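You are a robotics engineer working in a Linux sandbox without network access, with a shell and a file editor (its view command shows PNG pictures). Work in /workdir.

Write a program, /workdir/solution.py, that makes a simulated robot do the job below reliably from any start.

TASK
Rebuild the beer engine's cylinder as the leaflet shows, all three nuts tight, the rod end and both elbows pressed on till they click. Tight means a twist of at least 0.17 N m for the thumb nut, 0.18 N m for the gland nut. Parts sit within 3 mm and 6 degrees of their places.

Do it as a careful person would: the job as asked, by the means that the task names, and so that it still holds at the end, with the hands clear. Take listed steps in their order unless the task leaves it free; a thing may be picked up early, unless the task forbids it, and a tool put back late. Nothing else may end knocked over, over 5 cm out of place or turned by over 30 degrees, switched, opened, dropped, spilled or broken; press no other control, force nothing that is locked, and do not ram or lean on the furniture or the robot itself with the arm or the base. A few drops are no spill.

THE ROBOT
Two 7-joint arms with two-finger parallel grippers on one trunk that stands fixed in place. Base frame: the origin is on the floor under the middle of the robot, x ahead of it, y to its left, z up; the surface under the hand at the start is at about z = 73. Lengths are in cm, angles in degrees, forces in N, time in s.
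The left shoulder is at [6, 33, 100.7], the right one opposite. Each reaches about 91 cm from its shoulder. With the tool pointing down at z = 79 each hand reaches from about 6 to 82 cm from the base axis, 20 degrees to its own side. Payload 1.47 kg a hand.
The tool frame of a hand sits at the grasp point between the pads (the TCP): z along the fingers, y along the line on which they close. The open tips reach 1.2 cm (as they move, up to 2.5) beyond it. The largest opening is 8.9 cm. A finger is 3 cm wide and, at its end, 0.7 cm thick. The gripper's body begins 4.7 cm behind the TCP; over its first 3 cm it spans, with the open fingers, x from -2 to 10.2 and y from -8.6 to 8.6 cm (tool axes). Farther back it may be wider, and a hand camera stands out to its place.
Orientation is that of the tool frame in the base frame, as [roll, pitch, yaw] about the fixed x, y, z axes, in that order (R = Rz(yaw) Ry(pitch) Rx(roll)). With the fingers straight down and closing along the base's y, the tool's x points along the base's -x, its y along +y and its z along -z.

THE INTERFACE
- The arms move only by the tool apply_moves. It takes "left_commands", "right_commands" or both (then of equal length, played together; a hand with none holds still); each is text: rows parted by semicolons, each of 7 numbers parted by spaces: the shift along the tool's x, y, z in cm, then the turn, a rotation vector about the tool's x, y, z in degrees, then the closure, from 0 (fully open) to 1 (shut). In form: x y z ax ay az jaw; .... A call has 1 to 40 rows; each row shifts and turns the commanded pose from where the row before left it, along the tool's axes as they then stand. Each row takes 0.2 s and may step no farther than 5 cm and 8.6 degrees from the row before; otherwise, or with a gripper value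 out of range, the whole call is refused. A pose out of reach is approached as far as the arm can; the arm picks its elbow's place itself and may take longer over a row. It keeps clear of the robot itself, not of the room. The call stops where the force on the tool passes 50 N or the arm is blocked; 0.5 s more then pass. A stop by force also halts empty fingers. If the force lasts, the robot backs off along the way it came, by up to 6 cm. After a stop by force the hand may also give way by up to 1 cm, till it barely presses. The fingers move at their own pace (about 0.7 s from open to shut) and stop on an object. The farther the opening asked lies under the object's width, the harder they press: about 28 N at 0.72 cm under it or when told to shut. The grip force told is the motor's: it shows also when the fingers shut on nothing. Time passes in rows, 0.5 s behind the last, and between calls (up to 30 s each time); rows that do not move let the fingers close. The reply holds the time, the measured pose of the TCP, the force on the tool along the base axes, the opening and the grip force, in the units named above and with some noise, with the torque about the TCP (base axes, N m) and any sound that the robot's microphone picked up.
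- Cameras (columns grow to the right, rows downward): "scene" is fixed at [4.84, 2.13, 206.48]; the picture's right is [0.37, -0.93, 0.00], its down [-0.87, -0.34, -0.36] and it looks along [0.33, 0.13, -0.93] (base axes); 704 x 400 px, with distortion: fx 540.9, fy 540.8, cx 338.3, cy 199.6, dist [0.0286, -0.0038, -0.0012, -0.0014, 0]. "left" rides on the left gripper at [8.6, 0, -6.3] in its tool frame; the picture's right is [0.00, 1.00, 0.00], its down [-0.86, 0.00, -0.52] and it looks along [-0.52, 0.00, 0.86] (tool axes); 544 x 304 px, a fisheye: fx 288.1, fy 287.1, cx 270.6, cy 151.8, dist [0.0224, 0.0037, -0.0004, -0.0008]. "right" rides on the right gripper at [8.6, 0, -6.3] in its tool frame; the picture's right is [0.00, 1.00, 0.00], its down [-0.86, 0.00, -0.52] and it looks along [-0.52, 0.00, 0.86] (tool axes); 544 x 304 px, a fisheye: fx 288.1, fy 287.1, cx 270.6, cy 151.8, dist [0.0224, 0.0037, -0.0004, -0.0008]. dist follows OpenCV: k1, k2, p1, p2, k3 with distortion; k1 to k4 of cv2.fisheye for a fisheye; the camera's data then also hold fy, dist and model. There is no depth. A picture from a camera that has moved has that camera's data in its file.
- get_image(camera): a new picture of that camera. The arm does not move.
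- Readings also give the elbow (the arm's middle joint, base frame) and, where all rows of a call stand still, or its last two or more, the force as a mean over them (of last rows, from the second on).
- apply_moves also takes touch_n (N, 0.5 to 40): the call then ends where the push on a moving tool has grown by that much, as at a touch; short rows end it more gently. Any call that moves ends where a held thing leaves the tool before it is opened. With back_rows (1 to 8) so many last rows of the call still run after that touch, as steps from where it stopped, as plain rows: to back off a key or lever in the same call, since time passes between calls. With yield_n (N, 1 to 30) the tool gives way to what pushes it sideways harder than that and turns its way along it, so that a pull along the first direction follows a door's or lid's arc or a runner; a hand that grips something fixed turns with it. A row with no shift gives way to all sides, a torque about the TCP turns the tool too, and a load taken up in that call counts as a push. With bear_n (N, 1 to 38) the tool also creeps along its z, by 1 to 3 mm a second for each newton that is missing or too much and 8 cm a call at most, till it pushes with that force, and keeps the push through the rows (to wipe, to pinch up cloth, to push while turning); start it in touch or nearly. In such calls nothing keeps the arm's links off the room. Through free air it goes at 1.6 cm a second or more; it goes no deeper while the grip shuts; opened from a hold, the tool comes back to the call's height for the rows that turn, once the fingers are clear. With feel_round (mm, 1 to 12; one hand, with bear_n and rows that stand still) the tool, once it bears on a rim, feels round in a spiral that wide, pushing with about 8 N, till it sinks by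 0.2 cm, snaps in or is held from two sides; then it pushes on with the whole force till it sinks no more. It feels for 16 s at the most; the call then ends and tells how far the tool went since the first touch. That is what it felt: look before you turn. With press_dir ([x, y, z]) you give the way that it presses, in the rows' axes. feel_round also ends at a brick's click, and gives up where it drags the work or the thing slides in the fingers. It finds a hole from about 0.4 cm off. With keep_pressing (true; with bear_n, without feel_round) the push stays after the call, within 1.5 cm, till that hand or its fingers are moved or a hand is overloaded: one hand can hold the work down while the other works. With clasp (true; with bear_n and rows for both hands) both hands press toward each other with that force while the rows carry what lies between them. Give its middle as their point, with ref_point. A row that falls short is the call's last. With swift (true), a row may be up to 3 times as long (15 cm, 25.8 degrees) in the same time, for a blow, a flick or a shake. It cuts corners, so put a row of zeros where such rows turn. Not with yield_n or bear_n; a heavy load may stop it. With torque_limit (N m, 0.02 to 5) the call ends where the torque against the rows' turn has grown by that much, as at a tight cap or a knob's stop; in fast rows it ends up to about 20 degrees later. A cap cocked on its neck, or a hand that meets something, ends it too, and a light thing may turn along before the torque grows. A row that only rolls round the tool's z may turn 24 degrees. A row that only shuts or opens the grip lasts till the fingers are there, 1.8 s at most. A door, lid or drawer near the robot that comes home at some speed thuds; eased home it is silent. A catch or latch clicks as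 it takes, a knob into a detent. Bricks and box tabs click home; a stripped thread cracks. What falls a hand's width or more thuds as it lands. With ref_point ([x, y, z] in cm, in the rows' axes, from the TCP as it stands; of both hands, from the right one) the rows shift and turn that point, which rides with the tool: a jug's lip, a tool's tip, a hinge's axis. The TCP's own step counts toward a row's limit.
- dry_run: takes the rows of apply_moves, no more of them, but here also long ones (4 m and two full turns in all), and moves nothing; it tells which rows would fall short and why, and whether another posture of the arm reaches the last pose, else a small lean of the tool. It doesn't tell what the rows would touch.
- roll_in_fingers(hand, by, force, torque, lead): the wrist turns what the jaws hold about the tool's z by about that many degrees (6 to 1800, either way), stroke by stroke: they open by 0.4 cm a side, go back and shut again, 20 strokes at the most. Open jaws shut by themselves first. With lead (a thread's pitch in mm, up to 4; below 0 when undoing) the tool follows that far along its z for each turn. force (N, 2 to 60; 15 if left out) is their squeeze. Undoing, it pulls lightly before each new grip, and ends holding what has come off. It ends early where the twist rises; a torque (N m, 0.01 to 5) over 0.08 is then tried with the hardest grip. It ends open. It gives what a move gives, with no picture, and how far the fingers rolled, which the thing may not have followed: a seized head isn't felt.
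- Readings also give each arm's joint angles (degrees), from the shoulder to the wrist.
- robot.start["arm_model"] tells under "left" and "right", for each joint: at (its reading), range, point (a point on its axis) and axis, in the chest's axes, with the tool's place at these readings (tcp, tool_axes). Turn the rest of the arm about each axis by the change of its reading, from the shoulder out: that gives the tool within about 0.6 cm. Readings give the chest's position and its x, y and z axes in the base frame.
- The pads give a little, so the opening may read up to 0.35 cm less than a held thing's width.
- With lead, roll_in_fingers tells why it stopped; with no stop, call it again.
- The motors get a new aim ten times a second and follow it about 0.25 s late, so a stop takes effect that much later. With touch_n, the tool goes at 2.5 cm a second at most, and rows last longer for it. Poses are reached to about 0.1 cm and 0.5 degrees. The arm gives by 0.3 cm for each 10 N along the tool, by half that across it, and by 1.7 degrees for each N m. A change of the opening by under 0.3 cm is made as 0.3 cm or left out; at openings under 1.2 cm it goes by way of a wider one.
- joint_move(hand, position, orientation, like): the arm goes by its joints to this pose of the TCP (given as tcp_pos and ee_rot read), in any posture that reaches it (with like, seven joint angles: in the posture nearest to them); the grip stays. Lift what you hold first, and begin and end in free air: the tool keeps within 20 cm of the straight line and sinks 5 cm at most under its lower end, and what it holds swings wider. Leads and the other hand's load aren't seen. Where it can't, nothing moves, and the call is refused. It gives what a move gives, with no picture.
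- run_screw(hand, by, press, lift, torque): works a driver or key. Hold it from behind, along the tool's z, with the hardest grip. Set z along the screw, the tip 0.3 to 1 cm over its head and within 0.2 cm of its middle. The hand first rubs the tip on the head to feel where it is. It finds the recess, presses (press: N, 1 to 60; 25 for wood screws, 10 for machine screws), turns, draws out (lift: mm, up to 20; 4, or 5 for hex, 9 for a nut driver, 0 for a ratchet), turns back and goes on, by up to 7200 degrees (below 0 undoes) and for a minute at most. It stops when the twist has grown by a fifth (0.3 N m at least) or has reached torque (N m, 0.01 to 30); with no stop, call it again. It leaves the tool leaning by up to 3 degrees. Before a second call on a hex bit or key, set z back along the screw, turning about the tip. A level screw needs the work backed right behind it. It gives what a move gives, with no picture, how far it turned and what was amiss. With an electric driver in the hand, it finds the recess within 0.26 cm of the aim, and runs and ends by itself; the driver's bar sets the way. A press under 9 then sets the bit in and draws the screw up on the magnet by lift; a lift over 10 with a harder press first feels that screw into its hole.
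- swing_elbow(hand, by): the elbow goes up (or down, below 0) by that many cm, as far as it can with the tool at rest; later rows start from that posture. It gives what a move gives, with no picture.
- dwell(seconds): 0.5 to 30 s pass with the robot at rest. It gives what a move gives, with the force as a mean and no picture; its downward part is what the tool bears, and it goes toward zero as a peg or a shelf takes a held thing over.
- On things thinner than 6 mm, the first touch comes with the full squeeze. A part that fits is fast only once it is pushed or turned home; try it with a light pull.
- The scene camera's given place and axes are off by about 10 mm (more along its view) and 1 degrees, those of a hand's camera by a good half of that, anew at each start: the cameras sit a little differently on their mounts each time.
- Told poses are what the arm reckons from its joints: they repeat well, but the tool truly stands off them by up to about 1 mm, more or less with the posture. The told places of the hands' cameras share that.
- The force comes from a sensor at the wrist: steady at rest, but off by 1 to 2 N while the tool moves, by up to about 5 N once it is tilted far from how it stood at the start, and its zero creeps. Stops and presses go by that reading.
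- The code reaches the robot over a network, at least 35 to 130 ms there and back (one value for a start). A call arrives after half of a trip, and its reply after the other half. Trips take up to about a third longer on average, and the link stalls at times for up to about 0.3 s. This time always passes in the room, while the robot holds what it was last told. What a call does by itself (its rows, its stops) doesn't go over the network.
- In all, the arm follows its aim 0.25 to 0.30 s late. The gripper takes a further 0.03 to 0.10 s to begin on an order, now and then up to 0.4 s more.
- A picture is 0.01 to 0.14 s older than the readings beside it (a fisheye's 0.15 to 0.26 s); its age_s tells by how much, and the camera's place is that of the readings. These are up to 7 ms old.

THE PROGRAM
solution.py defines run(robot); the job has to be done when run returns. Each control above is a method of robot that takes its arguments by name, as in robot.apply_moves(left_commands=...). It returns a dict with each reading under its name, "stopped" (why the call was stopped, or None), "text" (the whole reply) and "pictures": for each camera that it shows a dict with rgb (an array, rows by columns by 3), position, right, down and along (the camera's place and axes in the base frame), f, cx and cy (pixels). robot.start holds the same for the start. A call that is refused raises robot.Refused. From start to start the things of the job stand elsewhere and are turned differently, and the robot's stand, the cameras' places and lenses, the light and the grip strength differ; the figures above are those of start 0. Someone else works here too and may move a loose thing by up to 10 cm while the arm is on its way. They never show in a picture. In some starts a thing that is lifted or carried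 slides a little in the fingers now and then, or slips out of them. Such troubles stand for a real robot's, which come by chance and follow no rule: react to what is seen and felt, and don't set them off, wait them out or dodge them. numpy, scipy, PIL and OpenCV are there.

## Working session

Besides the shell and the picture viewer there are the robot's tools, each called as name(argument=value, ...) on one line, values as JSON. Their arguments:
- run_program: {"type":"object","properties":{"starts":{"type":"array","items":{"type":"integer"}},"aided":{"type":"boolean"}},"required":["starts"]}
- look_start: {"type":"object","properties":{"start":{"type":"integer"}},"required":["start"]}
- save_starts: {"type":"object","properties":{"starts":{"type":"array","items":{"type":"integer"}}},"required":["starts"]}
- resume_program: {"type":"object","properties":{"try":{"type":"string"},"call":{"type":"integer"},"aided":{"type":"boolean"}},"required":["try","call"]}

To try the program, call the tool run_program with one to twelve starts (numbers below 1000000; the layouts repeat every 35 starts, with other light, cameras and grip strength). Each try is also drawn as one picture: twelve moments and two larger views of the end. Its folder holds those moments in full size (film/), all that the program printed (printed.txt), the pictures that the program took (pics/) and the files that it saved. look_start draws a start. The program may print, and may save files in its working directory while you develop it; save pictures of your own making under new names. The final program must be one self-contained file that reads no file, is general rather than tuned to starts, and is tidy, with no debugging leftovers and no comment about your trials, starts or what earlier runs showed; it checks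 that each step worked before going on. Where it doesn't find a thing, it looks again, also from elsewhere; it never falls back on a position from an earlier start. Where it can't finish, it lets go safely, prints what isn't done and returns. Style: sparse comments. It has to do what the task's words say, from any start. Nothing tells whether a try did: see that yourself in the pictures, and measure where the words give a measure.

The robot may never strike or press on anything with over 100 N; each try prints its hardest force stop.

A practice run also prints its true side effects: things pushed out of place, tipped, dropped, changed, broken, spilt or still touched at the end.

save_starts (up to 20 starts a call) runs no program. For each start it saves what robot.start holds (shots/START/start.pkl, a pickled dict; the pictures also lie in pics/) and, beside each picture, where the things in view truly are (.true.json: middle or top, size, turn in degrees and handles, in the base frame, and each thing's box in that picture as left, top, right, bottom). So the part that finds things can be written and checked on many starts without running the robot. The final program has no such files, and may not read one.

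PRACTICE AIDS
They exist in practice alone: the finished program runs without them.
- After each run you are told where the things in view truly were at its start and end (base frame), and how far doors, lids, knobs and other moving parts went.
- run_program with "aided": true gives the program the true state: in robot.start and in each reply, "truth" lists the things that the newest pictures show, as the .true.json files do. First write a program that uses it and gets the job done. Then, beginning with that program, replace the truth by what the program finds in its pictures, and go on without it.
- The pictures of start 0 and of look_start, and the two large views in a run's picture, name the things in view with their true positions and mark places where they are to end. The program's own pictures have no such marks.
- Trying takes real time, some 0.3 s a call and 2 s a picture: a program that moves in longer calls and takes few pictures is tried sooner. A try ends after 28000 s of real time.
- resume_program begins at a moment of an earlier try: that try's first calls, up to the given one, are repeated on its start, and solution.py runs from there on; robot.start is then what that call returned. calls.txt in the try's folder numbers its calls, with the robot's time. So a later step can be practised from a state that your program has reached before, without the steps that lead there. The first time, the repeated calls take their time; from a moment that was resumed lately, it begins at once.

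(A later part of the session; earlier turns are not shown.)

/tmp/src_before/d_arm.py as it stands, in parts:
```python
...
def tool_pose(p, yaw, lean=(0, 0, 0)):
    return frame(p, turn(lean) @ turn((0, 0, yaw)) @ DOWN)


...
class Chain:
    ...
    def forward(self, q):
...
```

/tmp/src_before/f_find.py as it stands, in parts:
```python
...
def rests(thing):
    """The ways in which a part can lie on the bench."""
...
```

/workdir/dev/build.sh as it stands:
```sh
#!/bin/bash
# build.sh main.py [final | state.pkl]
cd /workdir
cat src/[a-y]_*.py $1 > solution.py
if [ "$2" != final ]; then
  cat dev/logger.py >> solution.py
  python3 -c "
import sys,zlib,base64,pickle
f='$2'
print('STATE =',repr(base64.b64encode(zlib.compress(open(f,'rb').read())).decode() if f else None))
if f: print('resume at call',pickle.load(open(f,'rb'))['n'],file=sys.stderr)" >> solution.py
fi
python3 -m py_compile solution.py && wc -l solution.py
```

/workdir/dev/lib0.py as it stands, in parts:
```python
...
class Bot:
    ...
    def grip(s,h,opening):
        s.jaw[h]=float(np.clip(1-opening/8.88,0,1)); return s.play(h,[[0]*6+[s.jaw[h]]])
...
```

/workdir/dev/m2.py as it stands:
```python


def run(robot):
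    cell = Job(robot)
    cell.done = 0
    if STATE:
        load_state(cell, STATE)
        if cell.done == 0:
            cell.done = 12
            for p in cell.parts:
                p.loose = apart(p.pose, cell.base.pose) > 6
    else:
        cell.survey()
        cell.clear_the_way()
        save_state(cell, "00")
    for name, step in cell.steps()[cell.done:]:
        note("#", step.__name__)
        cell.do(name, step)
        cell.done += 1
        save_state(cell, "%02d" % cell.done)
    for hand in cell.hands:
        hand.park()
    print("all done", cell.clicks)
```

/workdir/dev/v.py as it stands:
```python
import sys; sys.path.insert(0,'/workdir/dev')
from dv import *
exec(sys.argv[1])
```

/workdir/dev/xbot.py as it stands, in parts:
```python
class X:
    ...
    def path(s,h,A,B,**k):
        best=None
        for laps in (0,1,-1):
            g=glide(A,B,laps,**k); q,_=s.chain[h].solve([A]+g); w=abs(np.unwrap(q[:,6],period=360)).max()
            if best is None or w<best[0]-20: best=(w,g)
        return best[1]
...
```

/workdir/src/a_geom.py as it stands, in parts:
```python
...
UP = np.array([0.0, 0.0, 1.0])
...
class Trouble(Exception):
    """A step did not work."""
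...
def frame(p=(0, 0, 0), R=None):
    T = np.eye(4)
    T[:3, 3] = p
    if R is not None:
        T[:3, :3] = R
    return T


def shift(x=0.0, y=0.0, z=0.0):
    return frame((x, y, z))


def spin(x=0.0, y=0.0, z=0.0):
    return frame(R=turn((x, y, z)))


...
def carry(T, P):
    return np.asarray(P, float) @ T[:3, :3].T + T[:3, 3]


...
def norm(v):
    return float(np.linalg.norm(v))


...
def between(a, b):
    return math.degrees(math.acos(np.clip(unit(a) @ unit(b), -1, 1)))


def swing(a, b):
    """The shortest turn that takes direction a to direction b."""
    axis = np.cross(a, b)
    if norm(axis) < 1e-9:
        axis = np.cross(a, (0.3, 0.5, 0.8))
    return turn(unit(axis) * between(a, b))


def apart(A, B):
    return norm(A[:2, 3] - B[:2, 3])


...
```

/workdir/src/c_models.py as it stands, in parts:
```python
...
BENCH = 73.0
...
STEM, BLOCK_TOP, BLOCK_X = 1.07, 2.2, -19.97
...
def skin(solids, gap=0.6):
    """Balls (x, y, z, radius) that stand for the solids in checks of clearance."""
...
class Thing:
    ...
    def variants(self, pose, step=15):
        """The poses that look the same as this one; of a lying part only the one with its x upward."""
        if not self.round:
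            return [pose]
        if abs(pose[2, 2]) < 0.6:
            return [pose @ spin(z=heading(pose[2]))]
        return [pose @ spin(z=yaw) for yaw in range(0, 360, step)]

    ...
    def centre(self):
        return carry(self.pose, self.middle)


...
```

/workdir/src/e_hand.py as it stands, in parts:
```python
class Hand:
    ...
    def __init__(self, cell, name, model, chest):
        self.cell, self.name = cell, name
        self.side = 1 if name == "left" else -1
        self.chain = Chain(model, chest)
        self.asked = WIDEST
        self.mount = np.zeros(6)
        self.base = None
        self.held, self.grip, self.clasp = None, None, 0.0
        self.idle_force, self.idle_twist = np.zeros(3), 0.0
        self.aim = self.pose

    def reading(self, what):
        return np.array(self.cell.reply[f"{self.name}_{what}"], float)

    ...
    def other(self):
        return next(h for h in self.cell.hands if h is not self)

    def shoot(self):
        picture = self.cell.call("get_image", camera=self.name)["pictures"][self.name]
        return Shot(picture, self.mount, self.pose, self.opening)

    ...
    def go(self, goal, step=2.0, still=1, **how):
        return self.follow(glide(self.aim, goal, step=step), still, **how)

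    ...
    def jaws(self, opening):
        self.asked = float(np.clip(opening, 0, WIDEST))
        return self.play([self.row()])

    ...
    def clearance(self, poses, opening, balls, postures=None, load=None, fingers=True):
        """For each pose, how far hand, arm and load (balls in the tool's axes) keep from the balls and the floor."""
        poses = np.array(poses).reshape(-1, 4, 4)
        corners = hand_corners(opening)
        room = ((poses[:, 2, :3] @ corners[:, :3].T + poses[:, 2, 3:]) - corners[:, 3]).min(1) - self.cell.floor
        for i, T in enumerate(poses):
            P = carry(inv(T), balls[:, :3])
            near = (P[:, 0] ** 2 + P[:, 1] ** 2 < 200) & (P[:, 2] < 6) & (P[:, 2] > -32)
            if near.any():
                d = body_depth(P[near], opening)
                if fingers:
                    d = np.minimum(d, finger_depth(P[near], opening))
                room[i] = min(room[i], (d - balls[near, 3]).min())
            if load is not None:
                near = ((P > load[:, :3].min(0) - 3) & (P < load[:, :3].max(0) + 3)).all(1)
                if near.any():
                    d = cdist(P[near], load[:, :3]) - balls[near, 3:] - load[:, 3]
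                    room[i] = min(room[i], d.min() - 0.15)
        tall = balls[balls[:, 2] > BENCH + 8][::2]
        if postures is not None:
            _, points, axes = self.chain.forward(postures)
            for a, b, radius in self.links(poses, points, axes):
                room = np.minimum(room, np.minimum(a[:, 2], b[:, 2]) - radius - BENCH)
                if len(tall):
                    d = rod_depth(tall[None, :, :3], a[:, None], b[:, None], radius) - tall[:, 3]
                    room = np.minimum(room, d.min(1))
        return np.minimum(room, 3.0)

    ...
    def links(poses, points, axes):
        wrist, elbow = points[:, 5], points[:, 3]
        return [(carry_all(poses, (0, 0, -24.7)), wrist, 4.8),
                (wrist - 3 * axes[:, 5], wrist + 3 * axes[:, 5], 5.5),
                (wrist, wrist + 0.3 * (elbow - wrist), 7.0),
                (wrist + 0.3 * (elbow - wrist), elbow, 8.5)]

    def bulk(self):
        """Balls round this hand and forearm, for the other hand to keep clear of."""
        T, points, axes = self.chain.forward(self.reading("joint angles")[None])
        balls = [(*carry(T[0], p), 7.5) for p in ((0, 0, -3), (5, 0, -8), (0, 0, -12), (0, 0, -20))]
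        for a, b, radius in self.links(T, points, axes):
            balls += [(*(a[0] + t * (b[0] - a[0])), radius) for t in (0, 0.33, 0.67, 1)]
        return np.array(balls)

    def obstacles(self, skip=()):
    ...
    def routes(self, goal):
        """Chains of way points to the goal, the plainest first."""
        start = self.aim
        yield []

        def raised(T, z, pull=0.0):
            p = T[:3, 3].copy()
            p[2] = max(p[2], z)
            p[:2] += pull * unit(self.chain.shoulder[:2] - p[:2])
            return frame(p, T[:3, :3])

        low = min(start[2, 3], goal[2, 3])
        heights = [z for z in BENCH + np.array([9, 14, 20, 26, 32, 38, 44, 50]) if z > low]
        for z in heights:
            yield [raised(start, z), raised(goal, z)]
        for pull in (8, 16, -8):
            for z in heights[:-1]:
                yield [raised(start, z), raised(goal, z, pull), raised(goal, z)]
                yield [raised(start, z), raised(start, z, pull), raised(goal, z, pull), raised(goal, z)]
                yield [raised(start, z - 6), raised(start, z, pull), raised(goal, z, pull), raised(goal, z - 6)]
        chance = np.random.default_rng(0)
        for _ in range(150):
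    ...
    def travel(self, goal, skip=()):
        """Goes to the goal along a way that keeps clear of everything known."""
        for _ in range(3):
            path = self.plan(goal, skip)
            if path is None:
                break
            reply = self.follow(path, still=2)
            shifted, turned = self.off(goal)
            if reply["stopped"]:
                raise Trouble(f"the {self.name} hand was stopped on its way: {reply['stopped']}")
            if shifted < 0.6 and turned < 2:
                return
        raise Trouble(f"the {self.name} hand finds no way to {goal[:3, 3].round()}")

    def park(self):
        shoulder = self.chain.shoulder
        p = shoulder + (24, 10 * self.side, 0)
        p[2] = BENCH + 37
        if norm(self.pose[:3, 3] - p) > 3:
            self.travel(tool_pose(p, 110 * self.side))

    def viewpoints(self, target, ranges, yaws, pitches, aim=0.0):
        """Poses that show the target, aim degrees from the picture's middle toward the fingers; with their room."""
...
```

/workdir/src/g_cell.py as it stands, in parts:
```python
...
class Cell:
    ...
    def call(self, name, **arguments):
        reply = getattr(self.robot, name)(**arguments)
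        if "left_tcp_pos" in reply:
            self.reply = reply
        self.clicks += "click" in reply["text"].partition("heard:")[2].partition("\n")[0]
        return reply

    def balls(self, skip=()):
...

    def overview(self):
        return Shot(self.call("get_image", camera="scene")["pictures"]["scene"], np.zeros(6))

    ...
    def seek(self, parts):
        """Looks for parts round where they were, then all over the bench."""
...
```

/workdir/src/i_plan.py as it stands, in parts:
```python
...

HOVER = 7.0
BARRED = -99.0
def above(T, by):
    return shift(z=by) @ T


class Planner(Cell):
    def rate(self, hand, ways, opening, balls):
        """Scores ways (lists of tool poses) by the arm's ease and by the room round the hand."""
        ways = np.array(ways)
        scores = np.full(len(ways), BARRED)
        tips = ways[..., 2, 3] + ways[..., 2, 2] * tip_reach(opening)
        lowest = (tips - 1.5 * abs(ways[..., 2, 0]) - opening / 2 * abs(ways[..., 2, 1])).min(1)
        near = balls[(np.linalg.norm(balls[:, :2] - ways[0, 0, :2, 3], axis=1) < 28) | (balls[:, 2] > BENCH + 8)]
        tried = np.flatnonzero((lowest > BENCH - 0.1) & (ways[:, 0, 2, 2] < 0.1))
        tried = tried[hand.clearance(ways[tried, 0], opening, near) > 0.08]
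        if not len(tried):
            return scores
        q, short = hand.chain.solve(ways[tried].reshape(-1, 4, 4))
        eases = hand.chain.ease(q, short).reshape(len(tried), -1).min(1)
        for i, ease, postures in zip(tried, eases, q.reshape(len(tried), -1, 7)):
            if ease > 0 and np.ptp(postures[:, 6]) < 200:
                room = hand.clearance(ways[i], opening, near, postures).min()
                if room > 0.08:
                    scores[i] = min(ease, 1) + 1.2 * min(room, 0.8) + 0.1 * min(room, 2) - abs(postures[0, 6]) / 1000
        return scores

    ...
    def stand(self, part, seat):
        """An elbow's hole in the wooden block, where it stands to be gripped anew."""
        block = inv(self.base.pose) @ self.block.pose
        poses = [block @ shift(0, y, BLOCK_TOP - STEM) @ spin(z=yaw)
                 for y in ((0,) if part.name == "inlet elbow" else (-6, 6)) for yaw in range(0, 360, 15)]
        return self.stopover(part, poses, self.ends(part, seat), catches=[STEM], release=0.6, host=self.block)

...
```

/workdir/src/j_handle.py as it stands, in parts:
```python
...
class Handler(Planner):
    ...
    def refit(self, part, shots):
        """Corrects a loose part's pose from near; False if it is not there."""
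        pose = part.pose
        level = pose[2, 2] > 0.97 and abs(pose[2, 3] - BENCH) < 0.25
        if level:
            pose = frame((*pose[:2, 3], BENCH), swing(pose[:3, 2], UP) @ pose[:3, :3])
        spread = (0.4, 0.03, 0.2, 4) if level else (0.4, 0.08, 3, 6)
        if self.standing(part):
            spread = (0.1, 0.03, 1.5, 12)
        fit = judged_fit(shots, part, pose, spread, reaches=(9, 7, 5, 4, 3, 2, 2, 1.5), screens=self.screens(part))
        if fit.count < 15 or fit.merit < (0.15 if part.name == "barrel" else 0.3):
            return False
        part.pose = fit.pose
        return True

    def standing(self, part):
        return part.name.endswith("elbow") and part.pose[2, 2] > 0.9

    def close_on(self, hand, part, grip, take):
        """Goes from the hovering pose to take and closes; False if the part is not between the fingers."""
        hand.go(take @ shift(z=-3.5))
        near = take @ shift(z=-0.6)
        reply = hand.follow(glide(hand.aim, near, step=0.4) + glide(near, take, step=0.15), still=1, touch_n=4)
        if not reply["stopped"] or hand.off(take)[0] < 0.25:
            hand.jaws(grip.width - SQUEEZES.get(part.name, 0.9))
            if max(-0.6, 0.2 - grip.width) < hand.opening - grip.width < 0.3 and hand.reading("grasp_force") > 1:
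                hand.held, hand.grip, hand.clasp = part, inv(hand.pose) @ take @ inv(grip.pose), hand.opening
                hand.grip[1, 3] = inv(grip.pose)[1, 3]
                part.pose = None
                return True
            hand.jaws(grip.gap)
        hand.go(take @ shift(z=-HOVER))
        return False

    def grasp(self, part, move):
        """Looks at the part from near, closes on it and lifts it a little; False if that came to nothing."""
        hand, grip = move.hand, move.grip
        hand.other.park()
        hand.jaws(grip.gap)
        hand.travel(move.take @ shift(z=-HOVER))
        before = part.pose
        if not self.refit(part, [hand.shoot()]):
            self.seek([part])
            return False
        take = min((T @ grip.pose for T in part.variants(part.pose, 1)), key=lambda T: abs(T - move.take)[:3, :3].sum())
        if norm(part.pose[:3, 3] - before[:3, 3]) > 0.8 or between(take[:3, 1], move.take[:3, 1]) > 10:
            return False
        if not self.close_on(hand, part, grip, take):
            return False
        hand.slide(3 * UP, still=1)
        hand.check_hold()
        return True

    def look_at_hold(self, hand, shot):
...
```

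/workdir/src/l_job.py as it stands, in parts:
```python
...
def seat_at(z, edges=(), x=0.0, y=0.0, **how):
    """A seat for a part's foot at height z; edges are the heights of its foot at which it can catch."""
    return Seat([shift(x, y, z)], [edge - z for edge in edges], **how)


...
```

View /workdir/runs/021_start35/film.png

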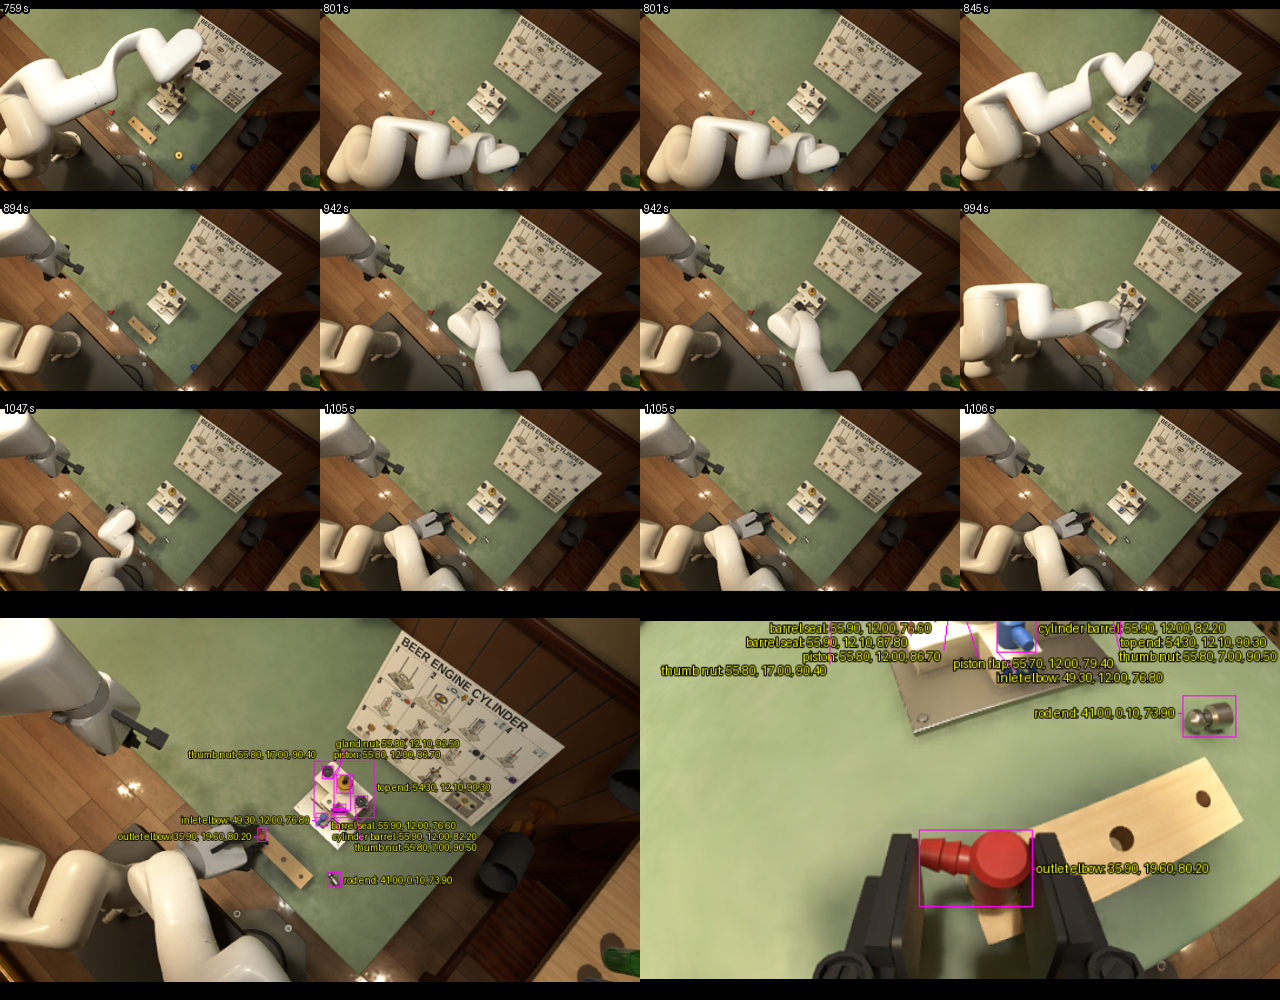

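```bash
cd /workdir && python3 dev/v.py "
log=load_log('021')
class R: pass
r=R(); r.start=log[0][2]
c=Job(r); c.reply=log[-1][2]
for h in c.hands:
    T,p,a=h.chain.forward(h.reading('joint angles')[None]); print(h.name,T[0,:3,3]); print(p[0].round(1)); print(a[0].round(2))
print(log[-3][1])
print([x[2]['text'] for x in log[-3:-2]])
"; grep -l "meet the other\|robot itself\|trunk\|own" runs/*/printed.txt runs/*/notes.txt 2>/dev/null
```

```text
left [ 30.     43.034 109.981]
[[  6.   33.  100.7]
 [  6.   33.  100.7]
 [ -7.6  56.7 111.3]
 [ -4.1  56.9 115.3]
 [ 23.3  46.8 134.6]
 [ 23.3  46.8 134.6]
 [ 30.   43.  125. ]]
[[ 0.    0.   -1.  ]
 [ 0.87  0.5   0.  ]
 [ 0.46 -0.81 -0.36]
 [ 0.6   0.59 -0.54]
 [-0.8   0.45 -0.4 ]
 [ 0.49  0.87  0.  ]
 [-0.    0.    1.  ]]
right [33.939 20.182 81.98 ]
[[  6.  -33.  100.7]
 [  6.  -33.  100.7]
 [ 10.4 -13.7 122.3]
 [ 10.9  -9.9 118.8]
 [ 15.5  19.4 100.1]
 [ 15.5  19.4 100.1]
 [ 22.   23.5  90.4]]
[[ 0.    0.    1.  ]
 [-0.98  0.22  0.  ]
 [ 0.15  0.66  0.74]
 [-0.98  0.18  0.04]
 [ 0.1   0.7  -0.71]
 [-0.58 -0.54 -0.61]
 [ 0.8  -0.22 -0.56]]
{'right_commands': '-1.3200 0.0300 -2.6400 -0.0000 -0.0000 -0.0000 0.7309; 0.5900 0.1000 -0.3000 3.2592 4.1333 -4.5652 0.7309; 0.6000 0.1400 -0.2500 2.9987 4.3254 -4.5684 0.7309; 0.6100 0.1700 -0.2200 2.7273 4.5011 -4.5704 0.7309; 0.6000 0.2100 -0.1900 2.4457 4.6600 -4.5714 0.7309; 0.6000 0.2600 -0.1400 2.1549 4.8013 -4.5712 0.7309; 0.5900 0.2900 -0.1000 1.8561 4.9248 -4.5698 0.7309; 0.5700 0.3400 -0.0600 1.5502 5.0299 -4.5673 0.7309; 0.5500 0.3900 -0.0300 1.2383 5.1162 -4.5637 0.7309; 0.5100 0.4200 0.0200 0.9214 5.1834 -4.5590 0.7309; 0.4800 0.4700 0.0500 0.6006 5.2312 -4.5532 0.7309; 0.4300 0.5000 0.0900 0.2771 5.2594 -4.5462 0.7309; 0.3800 0.5300 0.1200 -0.0480 5.2677 -4.5383 0.7309; 0.3200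 0.5600 0.1600 -0.3736 5.2560 -4.5293 0.7309; 0.2600 0.5900 0.1800 -0.6985 5.2243 -4.5193 0.7309; 0.2000 0.6000 0.2200 -1.0215 5.1725 -4.5084 0.7309; -1.6400 0.0000 0.8700 -0.0000 -0.0000 0.0000 0.7309; 0.0000 0.0000 0.0000 0.0000 0.0000 0.0000 0.7309; 0.0000 0.0000 0.0000 0.0000 0.0000 0.0000 0.7309'}
["time: 1104.6\nleft_tcp_pos: [30.03, 43.0, 109.99]\nleft_ee_rot: [-179.9, -0.1, -69.8]\nleft_wrist_force: [-0.1, 0.2, -0.2]\nleft_moment: [-0.01, -0.03, 0.0]\nleft_opening: 0.0\nleft_grasp_force: 22.8\nleft_joint angles: [60.2, -68.8, -35.7, 126.1, -36.4, 113.4, -40.5]\nleft_elbow: [-4.09, 56.92, 115.3]\nright_tcp_pos: [33.92, 20.19, 82.0]\nright_ee_rot: [-171.3, -55.5, -25.9]\nright_wrist_force: [-0.2, 0.7, -0.6]\nright_moment: [-0.09, -0.1, -0.08]\nright_opening: 3.29\nright_grasp_force: 28.0\nright_joint angles: [77.2, 42.4, 3.4, 92.7, -63.3, 71.3, 138.2]\nright_elbow: [10.91, -9.9, 118.8]\nright hand out of reach, approached as far as the arm can: row 16 (row 16: the arm would meet the other arm; short by 0.7 cm and 7.0 degrees)\nright joints allow a turn about the tool's z of: [40.0, -310.0]\nchest position: [0.0, 0.02, 100.7]\nchest axes: [[1.0, 0.0, 0.0], [0.0, 1.0, 0.0], [0.0, 0.0, 1.0]]"]
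runs/006_start0/printed.txt
runs/021_start35/notes.txt
```

```bash
cd /workdir && python3 - <<'EOF'
import re
def sub(f,a,b,n=1):
    s=open(f).read(); assert s.count(a)>=1,(f,a); open(f,'w').write(s.replace(a,b) if n==0 else s.replace(a,b,n))
f='src/g_cell.py'
sub(f,'''        self.clicks += "click" in reply["text"].partition("heard:")[2].partition("\\n")[0]
''','''        heard = reply["text"].partition("heard:")[2].partition("\\n")[0]
        self.clicks += "click" in heard or "snap" in heard
''')
f='src/e_hand.py'
sub(f,'''        self.idle_force, self.idle_twist = np.zeros(3), 0.0
        self.aim''','''        self.idle_force, self.idle_twist = np.zeros(3), 0.0
        self.missed = []
        self.aim''')
sub(f,'''            near = (P[:, 0] ** 2 + P[:, 1] ** 2 < 200) & (P[:, 2] < 6) & (P[:, 2] > -32)
''','''            near = (np.hypot(P[:, 0], P[:, 1]) < 14 + balls[:, 3]) & (abs(P[:, 2] + 13) < 19 + balls[:, 3])
''')
sub(f,'''        tall = balls[balls[:, 2] > BENCH + 8][::2]
''','''        tall = balls[(balls[:, 2] > BENCH + 8) & ((np.arange(len(balls)) % 2 == 0) | (balls[:, 3] > 1))]
''')
sub(f,'''    def bulk(self):
        """Balls round this hand and forearm, for the other hand to keep clear of."""
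        T, points, axes = self.chain.forward(self.reading("joint angles")[None])
        balls = [(*carry(T[0], p), 7.5) for p in ((0, 0, -3), (5, 0, -8), (0, 0, -12), (0, 0, -20))]
        for a, b, radius in self.links(T, points, axes):
            balls += [(*(a[0] + t * (b[0] - a[0])), radius) for t in (0, 0.33, 0.67, 1)]
        return np.array(balls)
''','''    def column(self):
        """Balls round this arm's shoulder and what carries it."""
        return np.array([(*(self.chain.shoulder + z * UP), 11.0) for z in (4, -3, -10, -17, -24)])

    def bulk(self):
        """Balls round this hand and arm, for the other hand to keep clear of."""
        T, points, axes = self.chain.forward(self.reading("joint angles")[None])
        balls = [(*carry(T[0], p), 7.5) for p in ((0, 0, -3), (5, 0, -8), (0, 0, -12), (0, 0, -20))]
        for a, b, radius in self.links(T, points, axes) + [(points[:, 0], points[:, 3], 9.0)]:
            balls += [(*(a[0] + t * (b[0] - a[0])), radius) for t in (0, 0.33, 0.67, 1)]
        return np.vstack([balls, self.column()])
''')
sub(f,'''        start = self.aim
        yield []

''','''        start = self.aim
        low = min(start[2, 3], goal[2, 3])
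        headroom = self.cell.headroom() * (apart(start, goal) > 8)
        if low > headroom:
            yield []

''')
sub(f,'''        low = min(start[2, 3], goal[2, 3])
        heights = [z for z in BENCH + np.array([9, 14, 20, 26, 32, 38, 44, 50]) if z > low]
''','''        heights = [z for z in BENCH + np.array([9, 14, 20, 26, 32, 38, 44, 50]) if z > max(low, headroom)]
''')
sub(f,'''                return
        raise Trouble(f"the {self.name} hand finds no way to {goal[:3, 3].round()}")

    def park(self):
        shoulder = self.chain.shoulder
        p = shoulder + (24, 10 * self.side, 0)
        p[2] = BENCH + 37
        if norm(self.pose[:3, 3] - p) > 3:
            self.travel(tool_pose(p, 110 * self.side))
''','''                return
        self.missed.append(goal)
        raise Trouble(f"the {self.name} hand finds no way to {goal[:3, 3].round()}")

    def park(self):
        p = np.r_[self.chain.shoulder[:2] + (24, 10 * self.side), BENCH + 37]
        if norm(self.pose[:3, 3] - p) > 3:
            self.travel(tool_pose(p, 110 * self.side))
        if self.held is None and self.opening < 1:
            self.jaws(3)
''')
f='src/g_cell.py'
sub(f,'''    def overview(self):''','''    def headroom(self):
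        """The height of the TCP that clears the tall parts while they are loose, wherever they stand."""
        return BENCH + max([p.skin[:, 2].max() + 4 for p in self.parts if p.loose and p.pose is not None] + [0])

    def overview(self):''')
f='src/i_plan.py'
sub(f,'''        tried = np.flatnonzero((lowest > BENCH - 0.1) & (ways[:, 0, 2, 2] < 0.1))
''','''        near = np.vstack([near, hand.other.column()])
        fair = (lowest > BENCH - 0.1) & (ways[:, 0, 2, 2] < 0.1)
        for T in hand.missed:
            fair &= (abs(ways - T)[..., :3, :] @ (1, 1, 1, 0.15)).sum(-1).min(1) > 1.2
        tried = np.flatnonzero(fair)
''')
f='src/j_handle.py'
sub(f,'''        pose = part.pose
        level = pose[2, 2] > 0.97 and abs(pose[2, 3] - BENCH) < 0.25
        if level:
            pose = frame((*pose[:2, 3], BENCH), swing(pose[:3, 2], UP) @ pose[:3, :3])
        spread = (0.4, 0.03, 0.2, 4) if level else (0.4, 0.08, 3, 6)
        if self.standing(part):
            spread = (0.1, 0.03, 1.5, 12)
''','''        pose, spread = part.pose, (0.4, 0.08, 3, 6)
        for rest in rests(part, 360):
            level = frame(part.centre, swing(pose[:3, :3] @ rest[2, :3], UP)) @ frame(-part.centre) @ pose
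            sunk = BENCH + carry(rest, part.middle)[2] - part.centre[2]
            if between(pose[:3, :3] @ rest[2, :3], UP) < 14 and abs(sunk) < 0.25:
                pose, spread = above(level, sunk), (0.4, 0.03, 0.2 if pose[2, 2] > 0.9 else 1, 5)
                break
        if self.standing(part):
            spread = (0.1, 0.03, 1.5, 12)
''')
sub(f,'''        pose, spread = part.pose, (0.4, 0.08, 3, 6)
''','''        pose, spread = part.pose, (0.4, 0.08, 3, 6)
        if part.round and abs(pose[2, 2]) < 0.6:
            pose = part.variants(pose)[0] @ spin(z=180)
''')
sub(f,'''        hand.go(take @ shift(z=-3.5))
        near =''','''        hand.go(take @ shift(z=-CLOSE))
        near =''')
sub(f,'''        hand.travel(move.take @ shift(z=-HOVER))
        before = part.pose
        if not self.refit(part, [hand.shoot()]):
            self.seek([part])
            return False
        take = min((T @ grip.pose for T in part.variants(part.pose, 1)), key=lambda T: abs(T - move.take)[:3, :3].sum())
        if norm(part.pose[:3, 3] - before[:3, 3]) > 0.8 or between(take[:3, 1], move.take[:3, 1]) > 10:
            return False
        if not self.close_on''','''        hand.travel(move.take @ shift(z=-HOVER))
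        take, shots = move.take, []
        for distance in (HOVER, CLOSE):
            if shots:
                hand.go(take @ shift(z=-distance), still=2)
            shots.append(hand.shoot())
            there = self.refit(part, shots[-1:]) and (len(shots) == 1 or self.refit(part, shots))
            take = min((T @ grip.pose for T in part.variants(part.pose, 1)), key=lambda T: abs(T - move.take)[:3, :3].sum())
            if not there or norm(take[:3, 3] - move.take[:3, 3]) > 0.9 or between(take[:3, 1], move.take[:3, 1]) > 10:
                hand.go(move.take @ shift(z=-HOVER))
                if not there:
                    self.seek([part])
                return False
        if not self.close_on''')
sub('src/i_plan.py','HOVER = 7.0','HOVER, CLOSE = 7.0, 3.7')
f='dev/m2.py'
sub(f,'''        if cell.done == 0:
            cell.done = 12
            for p in cell.parts:
                p.loose = apart(p.pose, cell.base.pose) > 6
''','')
EOF
python3 dev/v.py "
t=Thing('rod end'); print(rests(t,360)); print(t.variants(rests(t,360)[0]))
t=Thing('inlet elbow'); print(rests(t,360))
"; grep -n "rod end\|rod_end" runs/021_start35/notes.txt | head; cat runs/021_start35/printed.txt | tail -20
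```

```text
[array([[-0.122,  0.   ,  0.993, -1.788],
       [ 0.   ,  1.   ,  0.   ,  0.   ],
       [-0.993,  0.   , -0.122,  1.122],
       [ 0.   ,  0.   ,  0.   ,  1.   ]])]
[array([[ 0.122,  0.   ,  0.993, -1.788],
       [ 0.   , -1.   ,  0.   ,  0.   ],
       [ 0.993,  0.   , -0.122,  1.122],
       [ 0.   ,  0.   ,  0.   ,  1.   ]])]
[array([[-0.   , -0.   ,  1.   , -1.645],
       [ 0.978, -0.208,  0.   ,  0.729],
       [ 0.208,  0.978,  0.   ,  0.855],
       [ 0.   ,  0.   ,  0.   ,  1.   ]]), array([[-0.   ,  0.   ,  1.   , -1.645],
       [-0.978, -0.208,  0.   , -0.729],
       [ 0.208, -0.978,  0.   ,  0.855],
       [ 0.   ,  0.   ,  0.   ,  1.   ]])]
    goal = self.bring(move)
  File "solution.py", line 1763, in bring
    hand.travel(over)
    ~~~~~~~~~~~^^^^^^
  File "solution.py", line 875, in travel
    raise Trouble(f"the {self.name} hand finds no way to {goal[:3, 3].round()}")
<run_path>.Trouble: the right hand finds no way to [34. 19. 80.]

real 255 cpu 28
```

```bash
cd /workdir && cat > dev/ed.py <<'EOF'
def sub(f,a,b,n=1):
    f=f if '/' in f else __import__('glob').glob(f'/workdir/src/{f}_*.py')[0]
    s=open(f).read(); assert s.count(a)>=1,(f,a); open(f,'w').write(s.replace(a,b) if n==0 else s.replace(a,b,n))
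EOF
cat > /tmp/e.py <<'EOF'
import sys; sys.path.insert(0,'/workdir/dev')
from ed import sub
sub('f','turns = [spin(y=97)]','turns = [spin(y=97) @ spin(z=180)]')
sub('j','''        pose, spread = part.pose, (0.4, 0.08, 3, 6)
        if part.round and abs(pose[2, 2]) < 0.6:
            pose = part.variants(pose)[0] @ spin(z=180)
''','''        pose, spread = part.variants(part.pose)[0], (0.4, 0.08, 3, 6)
''')
sub('l','''        seat = seat_at(face - STEM, [face]''','''        seat = seat_at(face - STEM + 0.05, [face]''')
EOF
python3 /tmp/e.py && bash dev/build.sh dev/m2.py runs/021_start35/state_13.pkl
```

```text
2294 solution.pyresume at call 588
```

resume_program(try="021_start35", call=588, aided=true)

```text
start 35: the program ran to its end; ended at 1268 s after 148 calls; force stops 0; side effects: none; picture: runs/022_start35/film.png
truly, at the start (base frame, cm): inlet valve middle [47.2, 40.0, 74.4], turned -147.0 degrees; barrel seal middle [41.7, 14.6, 73.3], turned 73.0 degrees; barrel seal middle [57.6, 29.5, 73.3], turned -148.0 degrees; cylinder barrel middle [51.0, 47.3, 78.9], turned 37.0 degrees; piston middle [47.4, 28.6, 83.5], turned -165.0 degrees; piston flap middle [65.4, 31.5, 73.4], turned -110.0 degrees; top end middle [64.4, -8.4, 75.2], turned -97.0 degrees; rod seal middle [41.6, 36.3, 73.5], turned -23.0 degrees; thumb nut middle [52.0, -2.4, 73.9], turned -12.0 degrees; thumb nut middle [67.3, 16.7, 73.9], turned -175.0 degrees; gland nut middle [39.5, -9.5, 74.0], turned -113.0 degrees; rod end middle [42.1, 7.8, 73.9], turned 0.0 degrees; inlet elbow middle [40.5, -18.9, 73.7], turned -121.0 degrees; outlet elbow middle [31.7, 30.3, 73.7], turned 5.0 degrees
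truly, at the end (base frame, cm): barrel seal middle [55.9, 12.0, 76.6], turned -1.0 degrees; cylinder barrel middle [55.9, 12.0, 82.2], turned -53.0 degrees; piston middle [55.8, 12.0, 86.7], turned 166.0 degrees; top end middle [54.4, 12.1, 90.3], turned -90.0 degrees; thumb nut middle [55.8, 7.0, 90.5], turned -124.0 degrees; thumb nut middle [55.8, 17.0, 90.4], turned -127.0 degrees; gland nut middle [55.8, 12.2, 92.5], turned -56.0 degrees; rod end middle [55.8, 12.1, 97.8], turned -87.0 degrees; inlet elbow middle [49.3, 12.0, 76.8], turned -89.0 degrees; outlet elbow middle [50.5, 12.0, 90.1], turned -84.0 degrees; blue stopper middle [46.3, -58.5, 76.4], turned 90.0 degrees; red stopper middle [46.3, -64.5, 76.4], turned 90.0 degrees; red decanter middle [55.3, -61.0, 79.7], turned 90.0 degrees
all done 2
real 724 cpu 15
```

```bash
cd /workdir && cat runs/022_start35/notes.txt | cut -c1-260
```

```text
[588] # outlet_elbow
[588] move outlet elbow right p62 w3.3 s6.0 via [-20.   -6.    1.1]
[593]   fit refit [ 0.17  0.1   0.    0.19  0.03 -0.09] n 80 share 0.84
[595]   fit refit [-0.02  0.03  0.01  0.32  0.02 -0.68] n 90 share 0.75
[595]   fit refit [ 0.02 -0.01  0.01  0.4   0.05  0.27] n 169 share 0.81
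[598] close True 3.29 22.4 err [-0.11 -0.15 -0.01] tilt 90/90
[602]   fit look_at_hold [-0.03 -0.   -0.03  0.04 -0.09] n 75 share 0.57
[602]   fit look_at_hold [-0.05  0.   -0.06 -0.5  -1.37] n 75 share 0.85
[602] hold err [-0.04  0.04  0.17] tilt 1/0
[602]   fit look_at_seat [0. 0. 0. 0.] n 0 share 0.00
[602]   fit look_at_seat [ 0.09 -0.11 -0.01  0.  ] n 374 share 0.62
[606]   ~ stopped in row 8: TOUCH
[606] lower 0.80 [-0.46  0.16  0.73] err [-0.02  0.02  0.23] tilt 1/0
[608] move outlet elbow right p0 w1.8 s2.8 
[611]   fit refit [-0.03 -0.03  0.    0.14 -0.08  0.79] n 82 share 0.55
[613]   fit refit [-0.01  0.    0.    0.38 -0.04 -2.45] n 93 share 0.70
[613]   fit refit [-0.01  0.01  0.    0.13 -0.02 -0.16] n 176 share 0.65
[616] close True 1.78 19.5 err [-0.02 -0.15 -0.  ] tilt 1/1
[619]   fit look_at_hold [-0.    0.   -0.01  0.03  0.12] n 74 share 0.31
[619]   fit look_at_hold [ 0.06  0.   -0.06  1.81  6.27] n 74 share 0.52
[619] hold err [-0.16 -0.03 -0.12] tilt 1/2
[619]   fit look_at_seat [ 0.   -0.03 -0.    0.02] n 328 share 0.06
[619]   fit look_at_seat [-0.12  0.07  0.   -0.06] n 144 share 0.51
[622]   ~ stopped in row 6: TOUCH
[622] lower 1.08 [ 0.6  -0.01  0.61] err [-0.14 -0.08 -0.08] tilt 2/0
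[637] press True 0.10:-0 -0.16:-0 -0.20:2 -0.21:4 -0.23:8 -0.24:9 -0.24:12 -0.25:15 -0.24:11 -0.24:8 -0.23:5 -0.23:4 -0.23:4 -0.22:3 -0.21:1 err [-0.13 -0.07 -0.06] tilt 2/0
[661] press False 0.25:4 0.25:8 0.24:10 0.25:15 0.24:17 0.23:21 0.22:23 0.13:26 0.01:27 -0.09:27 -0.10:31 -0.11:33 -0.12:34 -0.13:37 -0.13:40 -0.14:41 -0.12:28 -0.11:20 -0.10:15 -0.07:11 -0.06:8 -0.05:5 -0.05:4 -0.05:3 err [-0.17 -0.08  0.15] tilt 1/0
[667]   fit look_at_seat [-0.06  0.01  0.   -0.02] n 290 share 0.28
[670]   ~ stopped in row 15: TOUCH
[679]   ~ heard: snap
[686] press True 0.09:4 0.08:8 0.07:11 0.06:14 0.06:18 0.05:21 0.04:24 0.03:26 -0.07:28 -0.06:18 -0.05:10 -0.04:7 -0.04:4 -0.04:3 -0.04:3 -0.03:3 
[689]   fit look_at_seat [ 0.04  0.01  0.   -0.  ] n 256 share 0.20
[689]   fit seated [ 0.   -0.01 -0.01 -0.63  0.    3.78] n 63 share 0.84
[689] seated outlet elbow (-5.4,-0.0,15.4-18.8 y-84 t1)
[689] == state 14
[689] # rod_end
[689] move rod end right p85 w1.9 s2.6 
[694]   fit refit [-0.   -0.14  0.    0.    0.    0.63] n 112 share 0.01
[702] move rod end right p72 w1.9 s3.6 
[706]   fit refit [-0.01 -0.37  0.    0.12 -0.02  1.63] n 75 share 0.81
[708]   fit refit [-0.01 -0.01  0.    0.11 -0.03 -0.31] n 90 share 0.66
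[708]   fit refit [ 0.    0.    0.    0.22 -0.05  0.13] n 165 share 0.72
[711] close True 1.89 24.4 err [-0.    0.24  0.02] tilt 97/97
[714]   fit look_at_hold [ 0.01 -0.    0.01 -0.03  0.  ] n 45 share 0.21
[714]   fit look_at_hold [-0.06 -0.   -0.09 -0.14  0.  ] n 41 share 0.57
[714] hold err [-0.04  0.02  0.2 ] tilt 0/0
[714]   fit look_at_seat [ 0.01  0.01  0.   -0.01] n 63 share 0.13
[714]   fit look_at_seat [-0.03  0.02  0.    0.  ] n 25 share 0.72
[717]   ~ stopped in row 10: TOUCH
[717] lower 0.60 [0.14 0.24 0.14] err [-0.03 -0.03  0.28] tilt 0/0
[725]   ~ heard: snap
[732] press True 0.56:5 0.32:9 0.26:12 0.21:15 0.20:17 0.15:19 0.10:21 -0.34:17 -0.34:13 -0.33:9 -0.32:6 -0.32:5 -0.32:4 -0.32:3 -0.32:3 err [-0.04  0.03  0.28] tilt 0/0
[735]   fit look_at_seat [ 0.01  0.02  0.   -0.01] n 137 share 0.36
[735]   fit seated [-0.01 -0.   -0.07  0.36  0.06  0.  ] n 76 share 0.82
[735] seated rod end (-0.1,0.1,23.0-26.6 y-87 t0)
[735] == state 15
```

View /workdir/runs/022_start35/film.png

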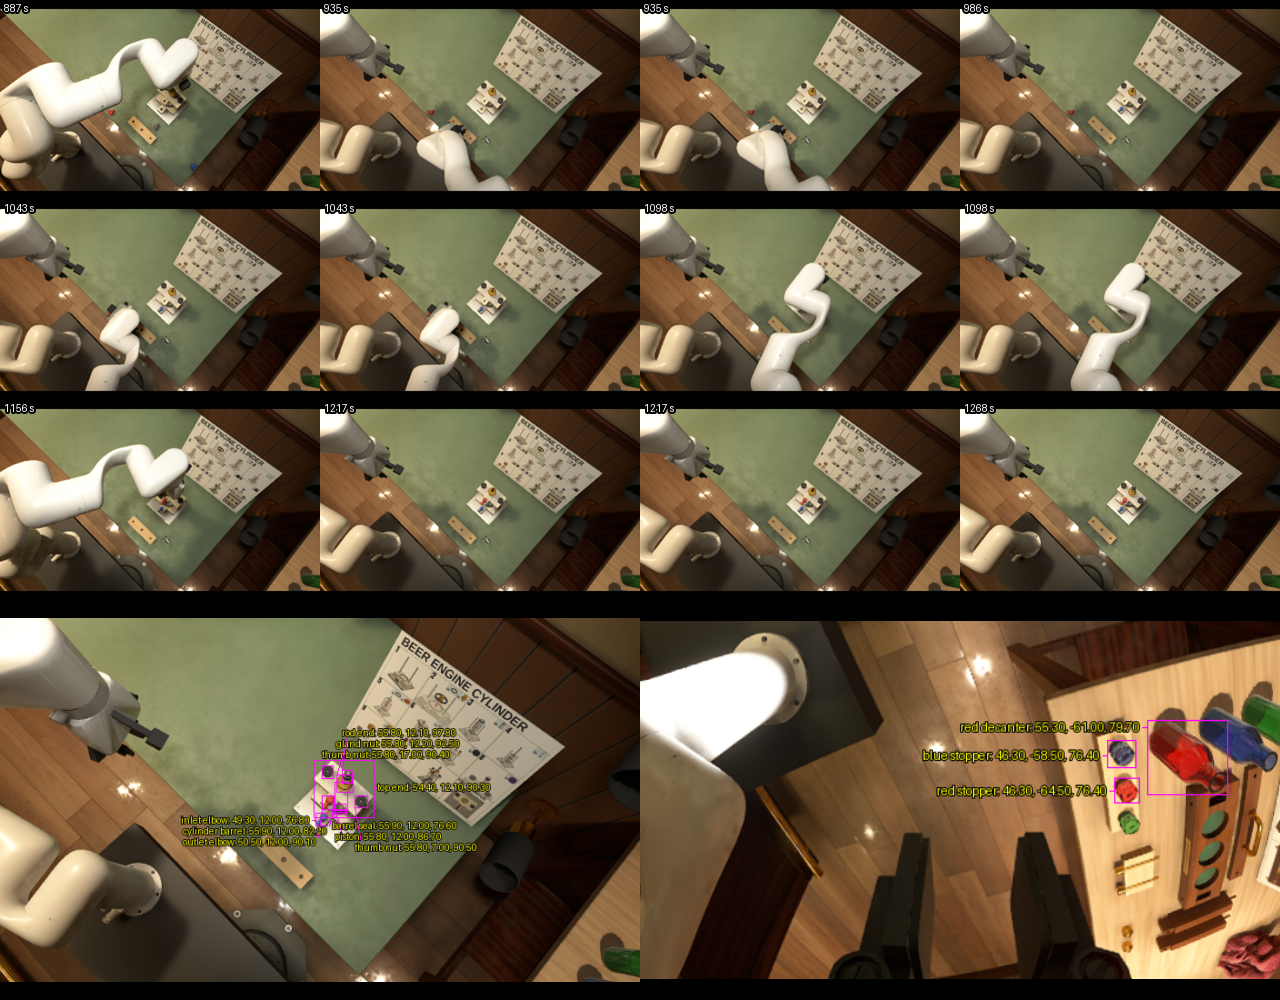

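```bash
cd /workdir && python3 dev/v.py "
show_fits('022',600,740,sc=300,tags=('refit','look_at_hold','seated'))
truths('022','outlet elbow')
" | awk 'NR%1==0' | cut -c1-120 | head -40
```

```text
588 start [([31.7, 30.3, 73.7], 5.0, 90)]
598 apply_moves [([31.6, 30.3, 73.7], 5.0, 90)]
599 apply_moves [([31.7, 30.3, 76.7], 5.0, 90)]
600 apply_moves [([35.5, 5.4, 78.7], -29.0, 1)]
603 apply_moves [([35.5, 5.3, 77.7], -28.0, 1)]
606 apply_moves [([35.6, 5.3, 76.8], -27.0, 1)]
607 apply_moves [([35.6, 5.3, 75.7], -13.0, 0)]
616 apply_moves [([35.5, 5.2, 75.8], -21.0, 1)]
617 apply_moves [([35.5, 5.3, 78.8], -21.0, 1)]
618 apply_moves [([50.5, 11.9, 92.7], -80.0, 1)]
620 apply_moves [([50.2, 12.1, 91.7], -86.0, 2)]
621 apply_moves [([50.2, 12.0, 91.7], -86.0, 2)]
622 apply_moves [([50.4, 12.0, 91.1], -86.0, 2)]
623 apply_moves [([50.4, 12.0, 90.6], -86.0, 2)]
624 apply_moves [([50.4, 12.0, 90.3], -86.0, 2)]
625 apply_moves [([50.4, 12.1, 90.3], -86.0, 2)]
626 apply_moves [([50.4, 12.1, 90.2], -86.0, 2)]
629 apply_moves [([50.4, 12.1, 90.2], -85.0, 2)]
632 apply_moves [([50.4, 12.1, 90.2], -86.0, 2)]
634 apply_moves [([50.4, 12.0, 90.3], -85.0, 2)]
635 apply_moves [([50.4, 12.1, 90.3], -86.0, 2)]
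636 apply_moves [([50.4, 12.1, 90.3], -85.0, 2)]
637 apply_moves [([50.4, 12.0, 90.3], -86.0, 2)]
639 apply_moves [([50.4, 12.0, 90.2], -85.0, 2)]
640 apply_moves [([50.4, 12.1, 90.2], -85.0, 2)]
641 apply_moves [([50.4, 12.1, 90.2], -85.0, 1)]
642 apply_moves [([50.5, 12.1, 90.2], -85.0, 1)]
645 apply_moves [([50.5, 12.1, 90.2], -84.0, 1)]
646 apply_moves [([50.5, 12.1, 90.2], -83.0, 1)]
647 apply_moves [([50.5, 12.0, 90.2], -83.0, 1)]
648 apply_moves [([50.4, 12.0, 90.1], -83.0, 1)]
655 apply_moves [([50.4, 12.0, 90.2], -83.0, 0)]
656 apply_moves [([50.4, 12.0, 90.2], -83.0, 1)]
662 apply_moves [([50.4, 12.0, 90.2], -84.0, 1)]
671 apply_moves [([50.5, 12.0, 90.2], -84.0, 0)]
677 apply_moves [([50.5, 12.0, 90.2], -84.0, 1)]
679 apply_moves [([50.5, 12.0, 90.1], -84.0, 0)]
680 apply_moves [([50.5, 12.0, 90.1], -84.0, 1)]
```

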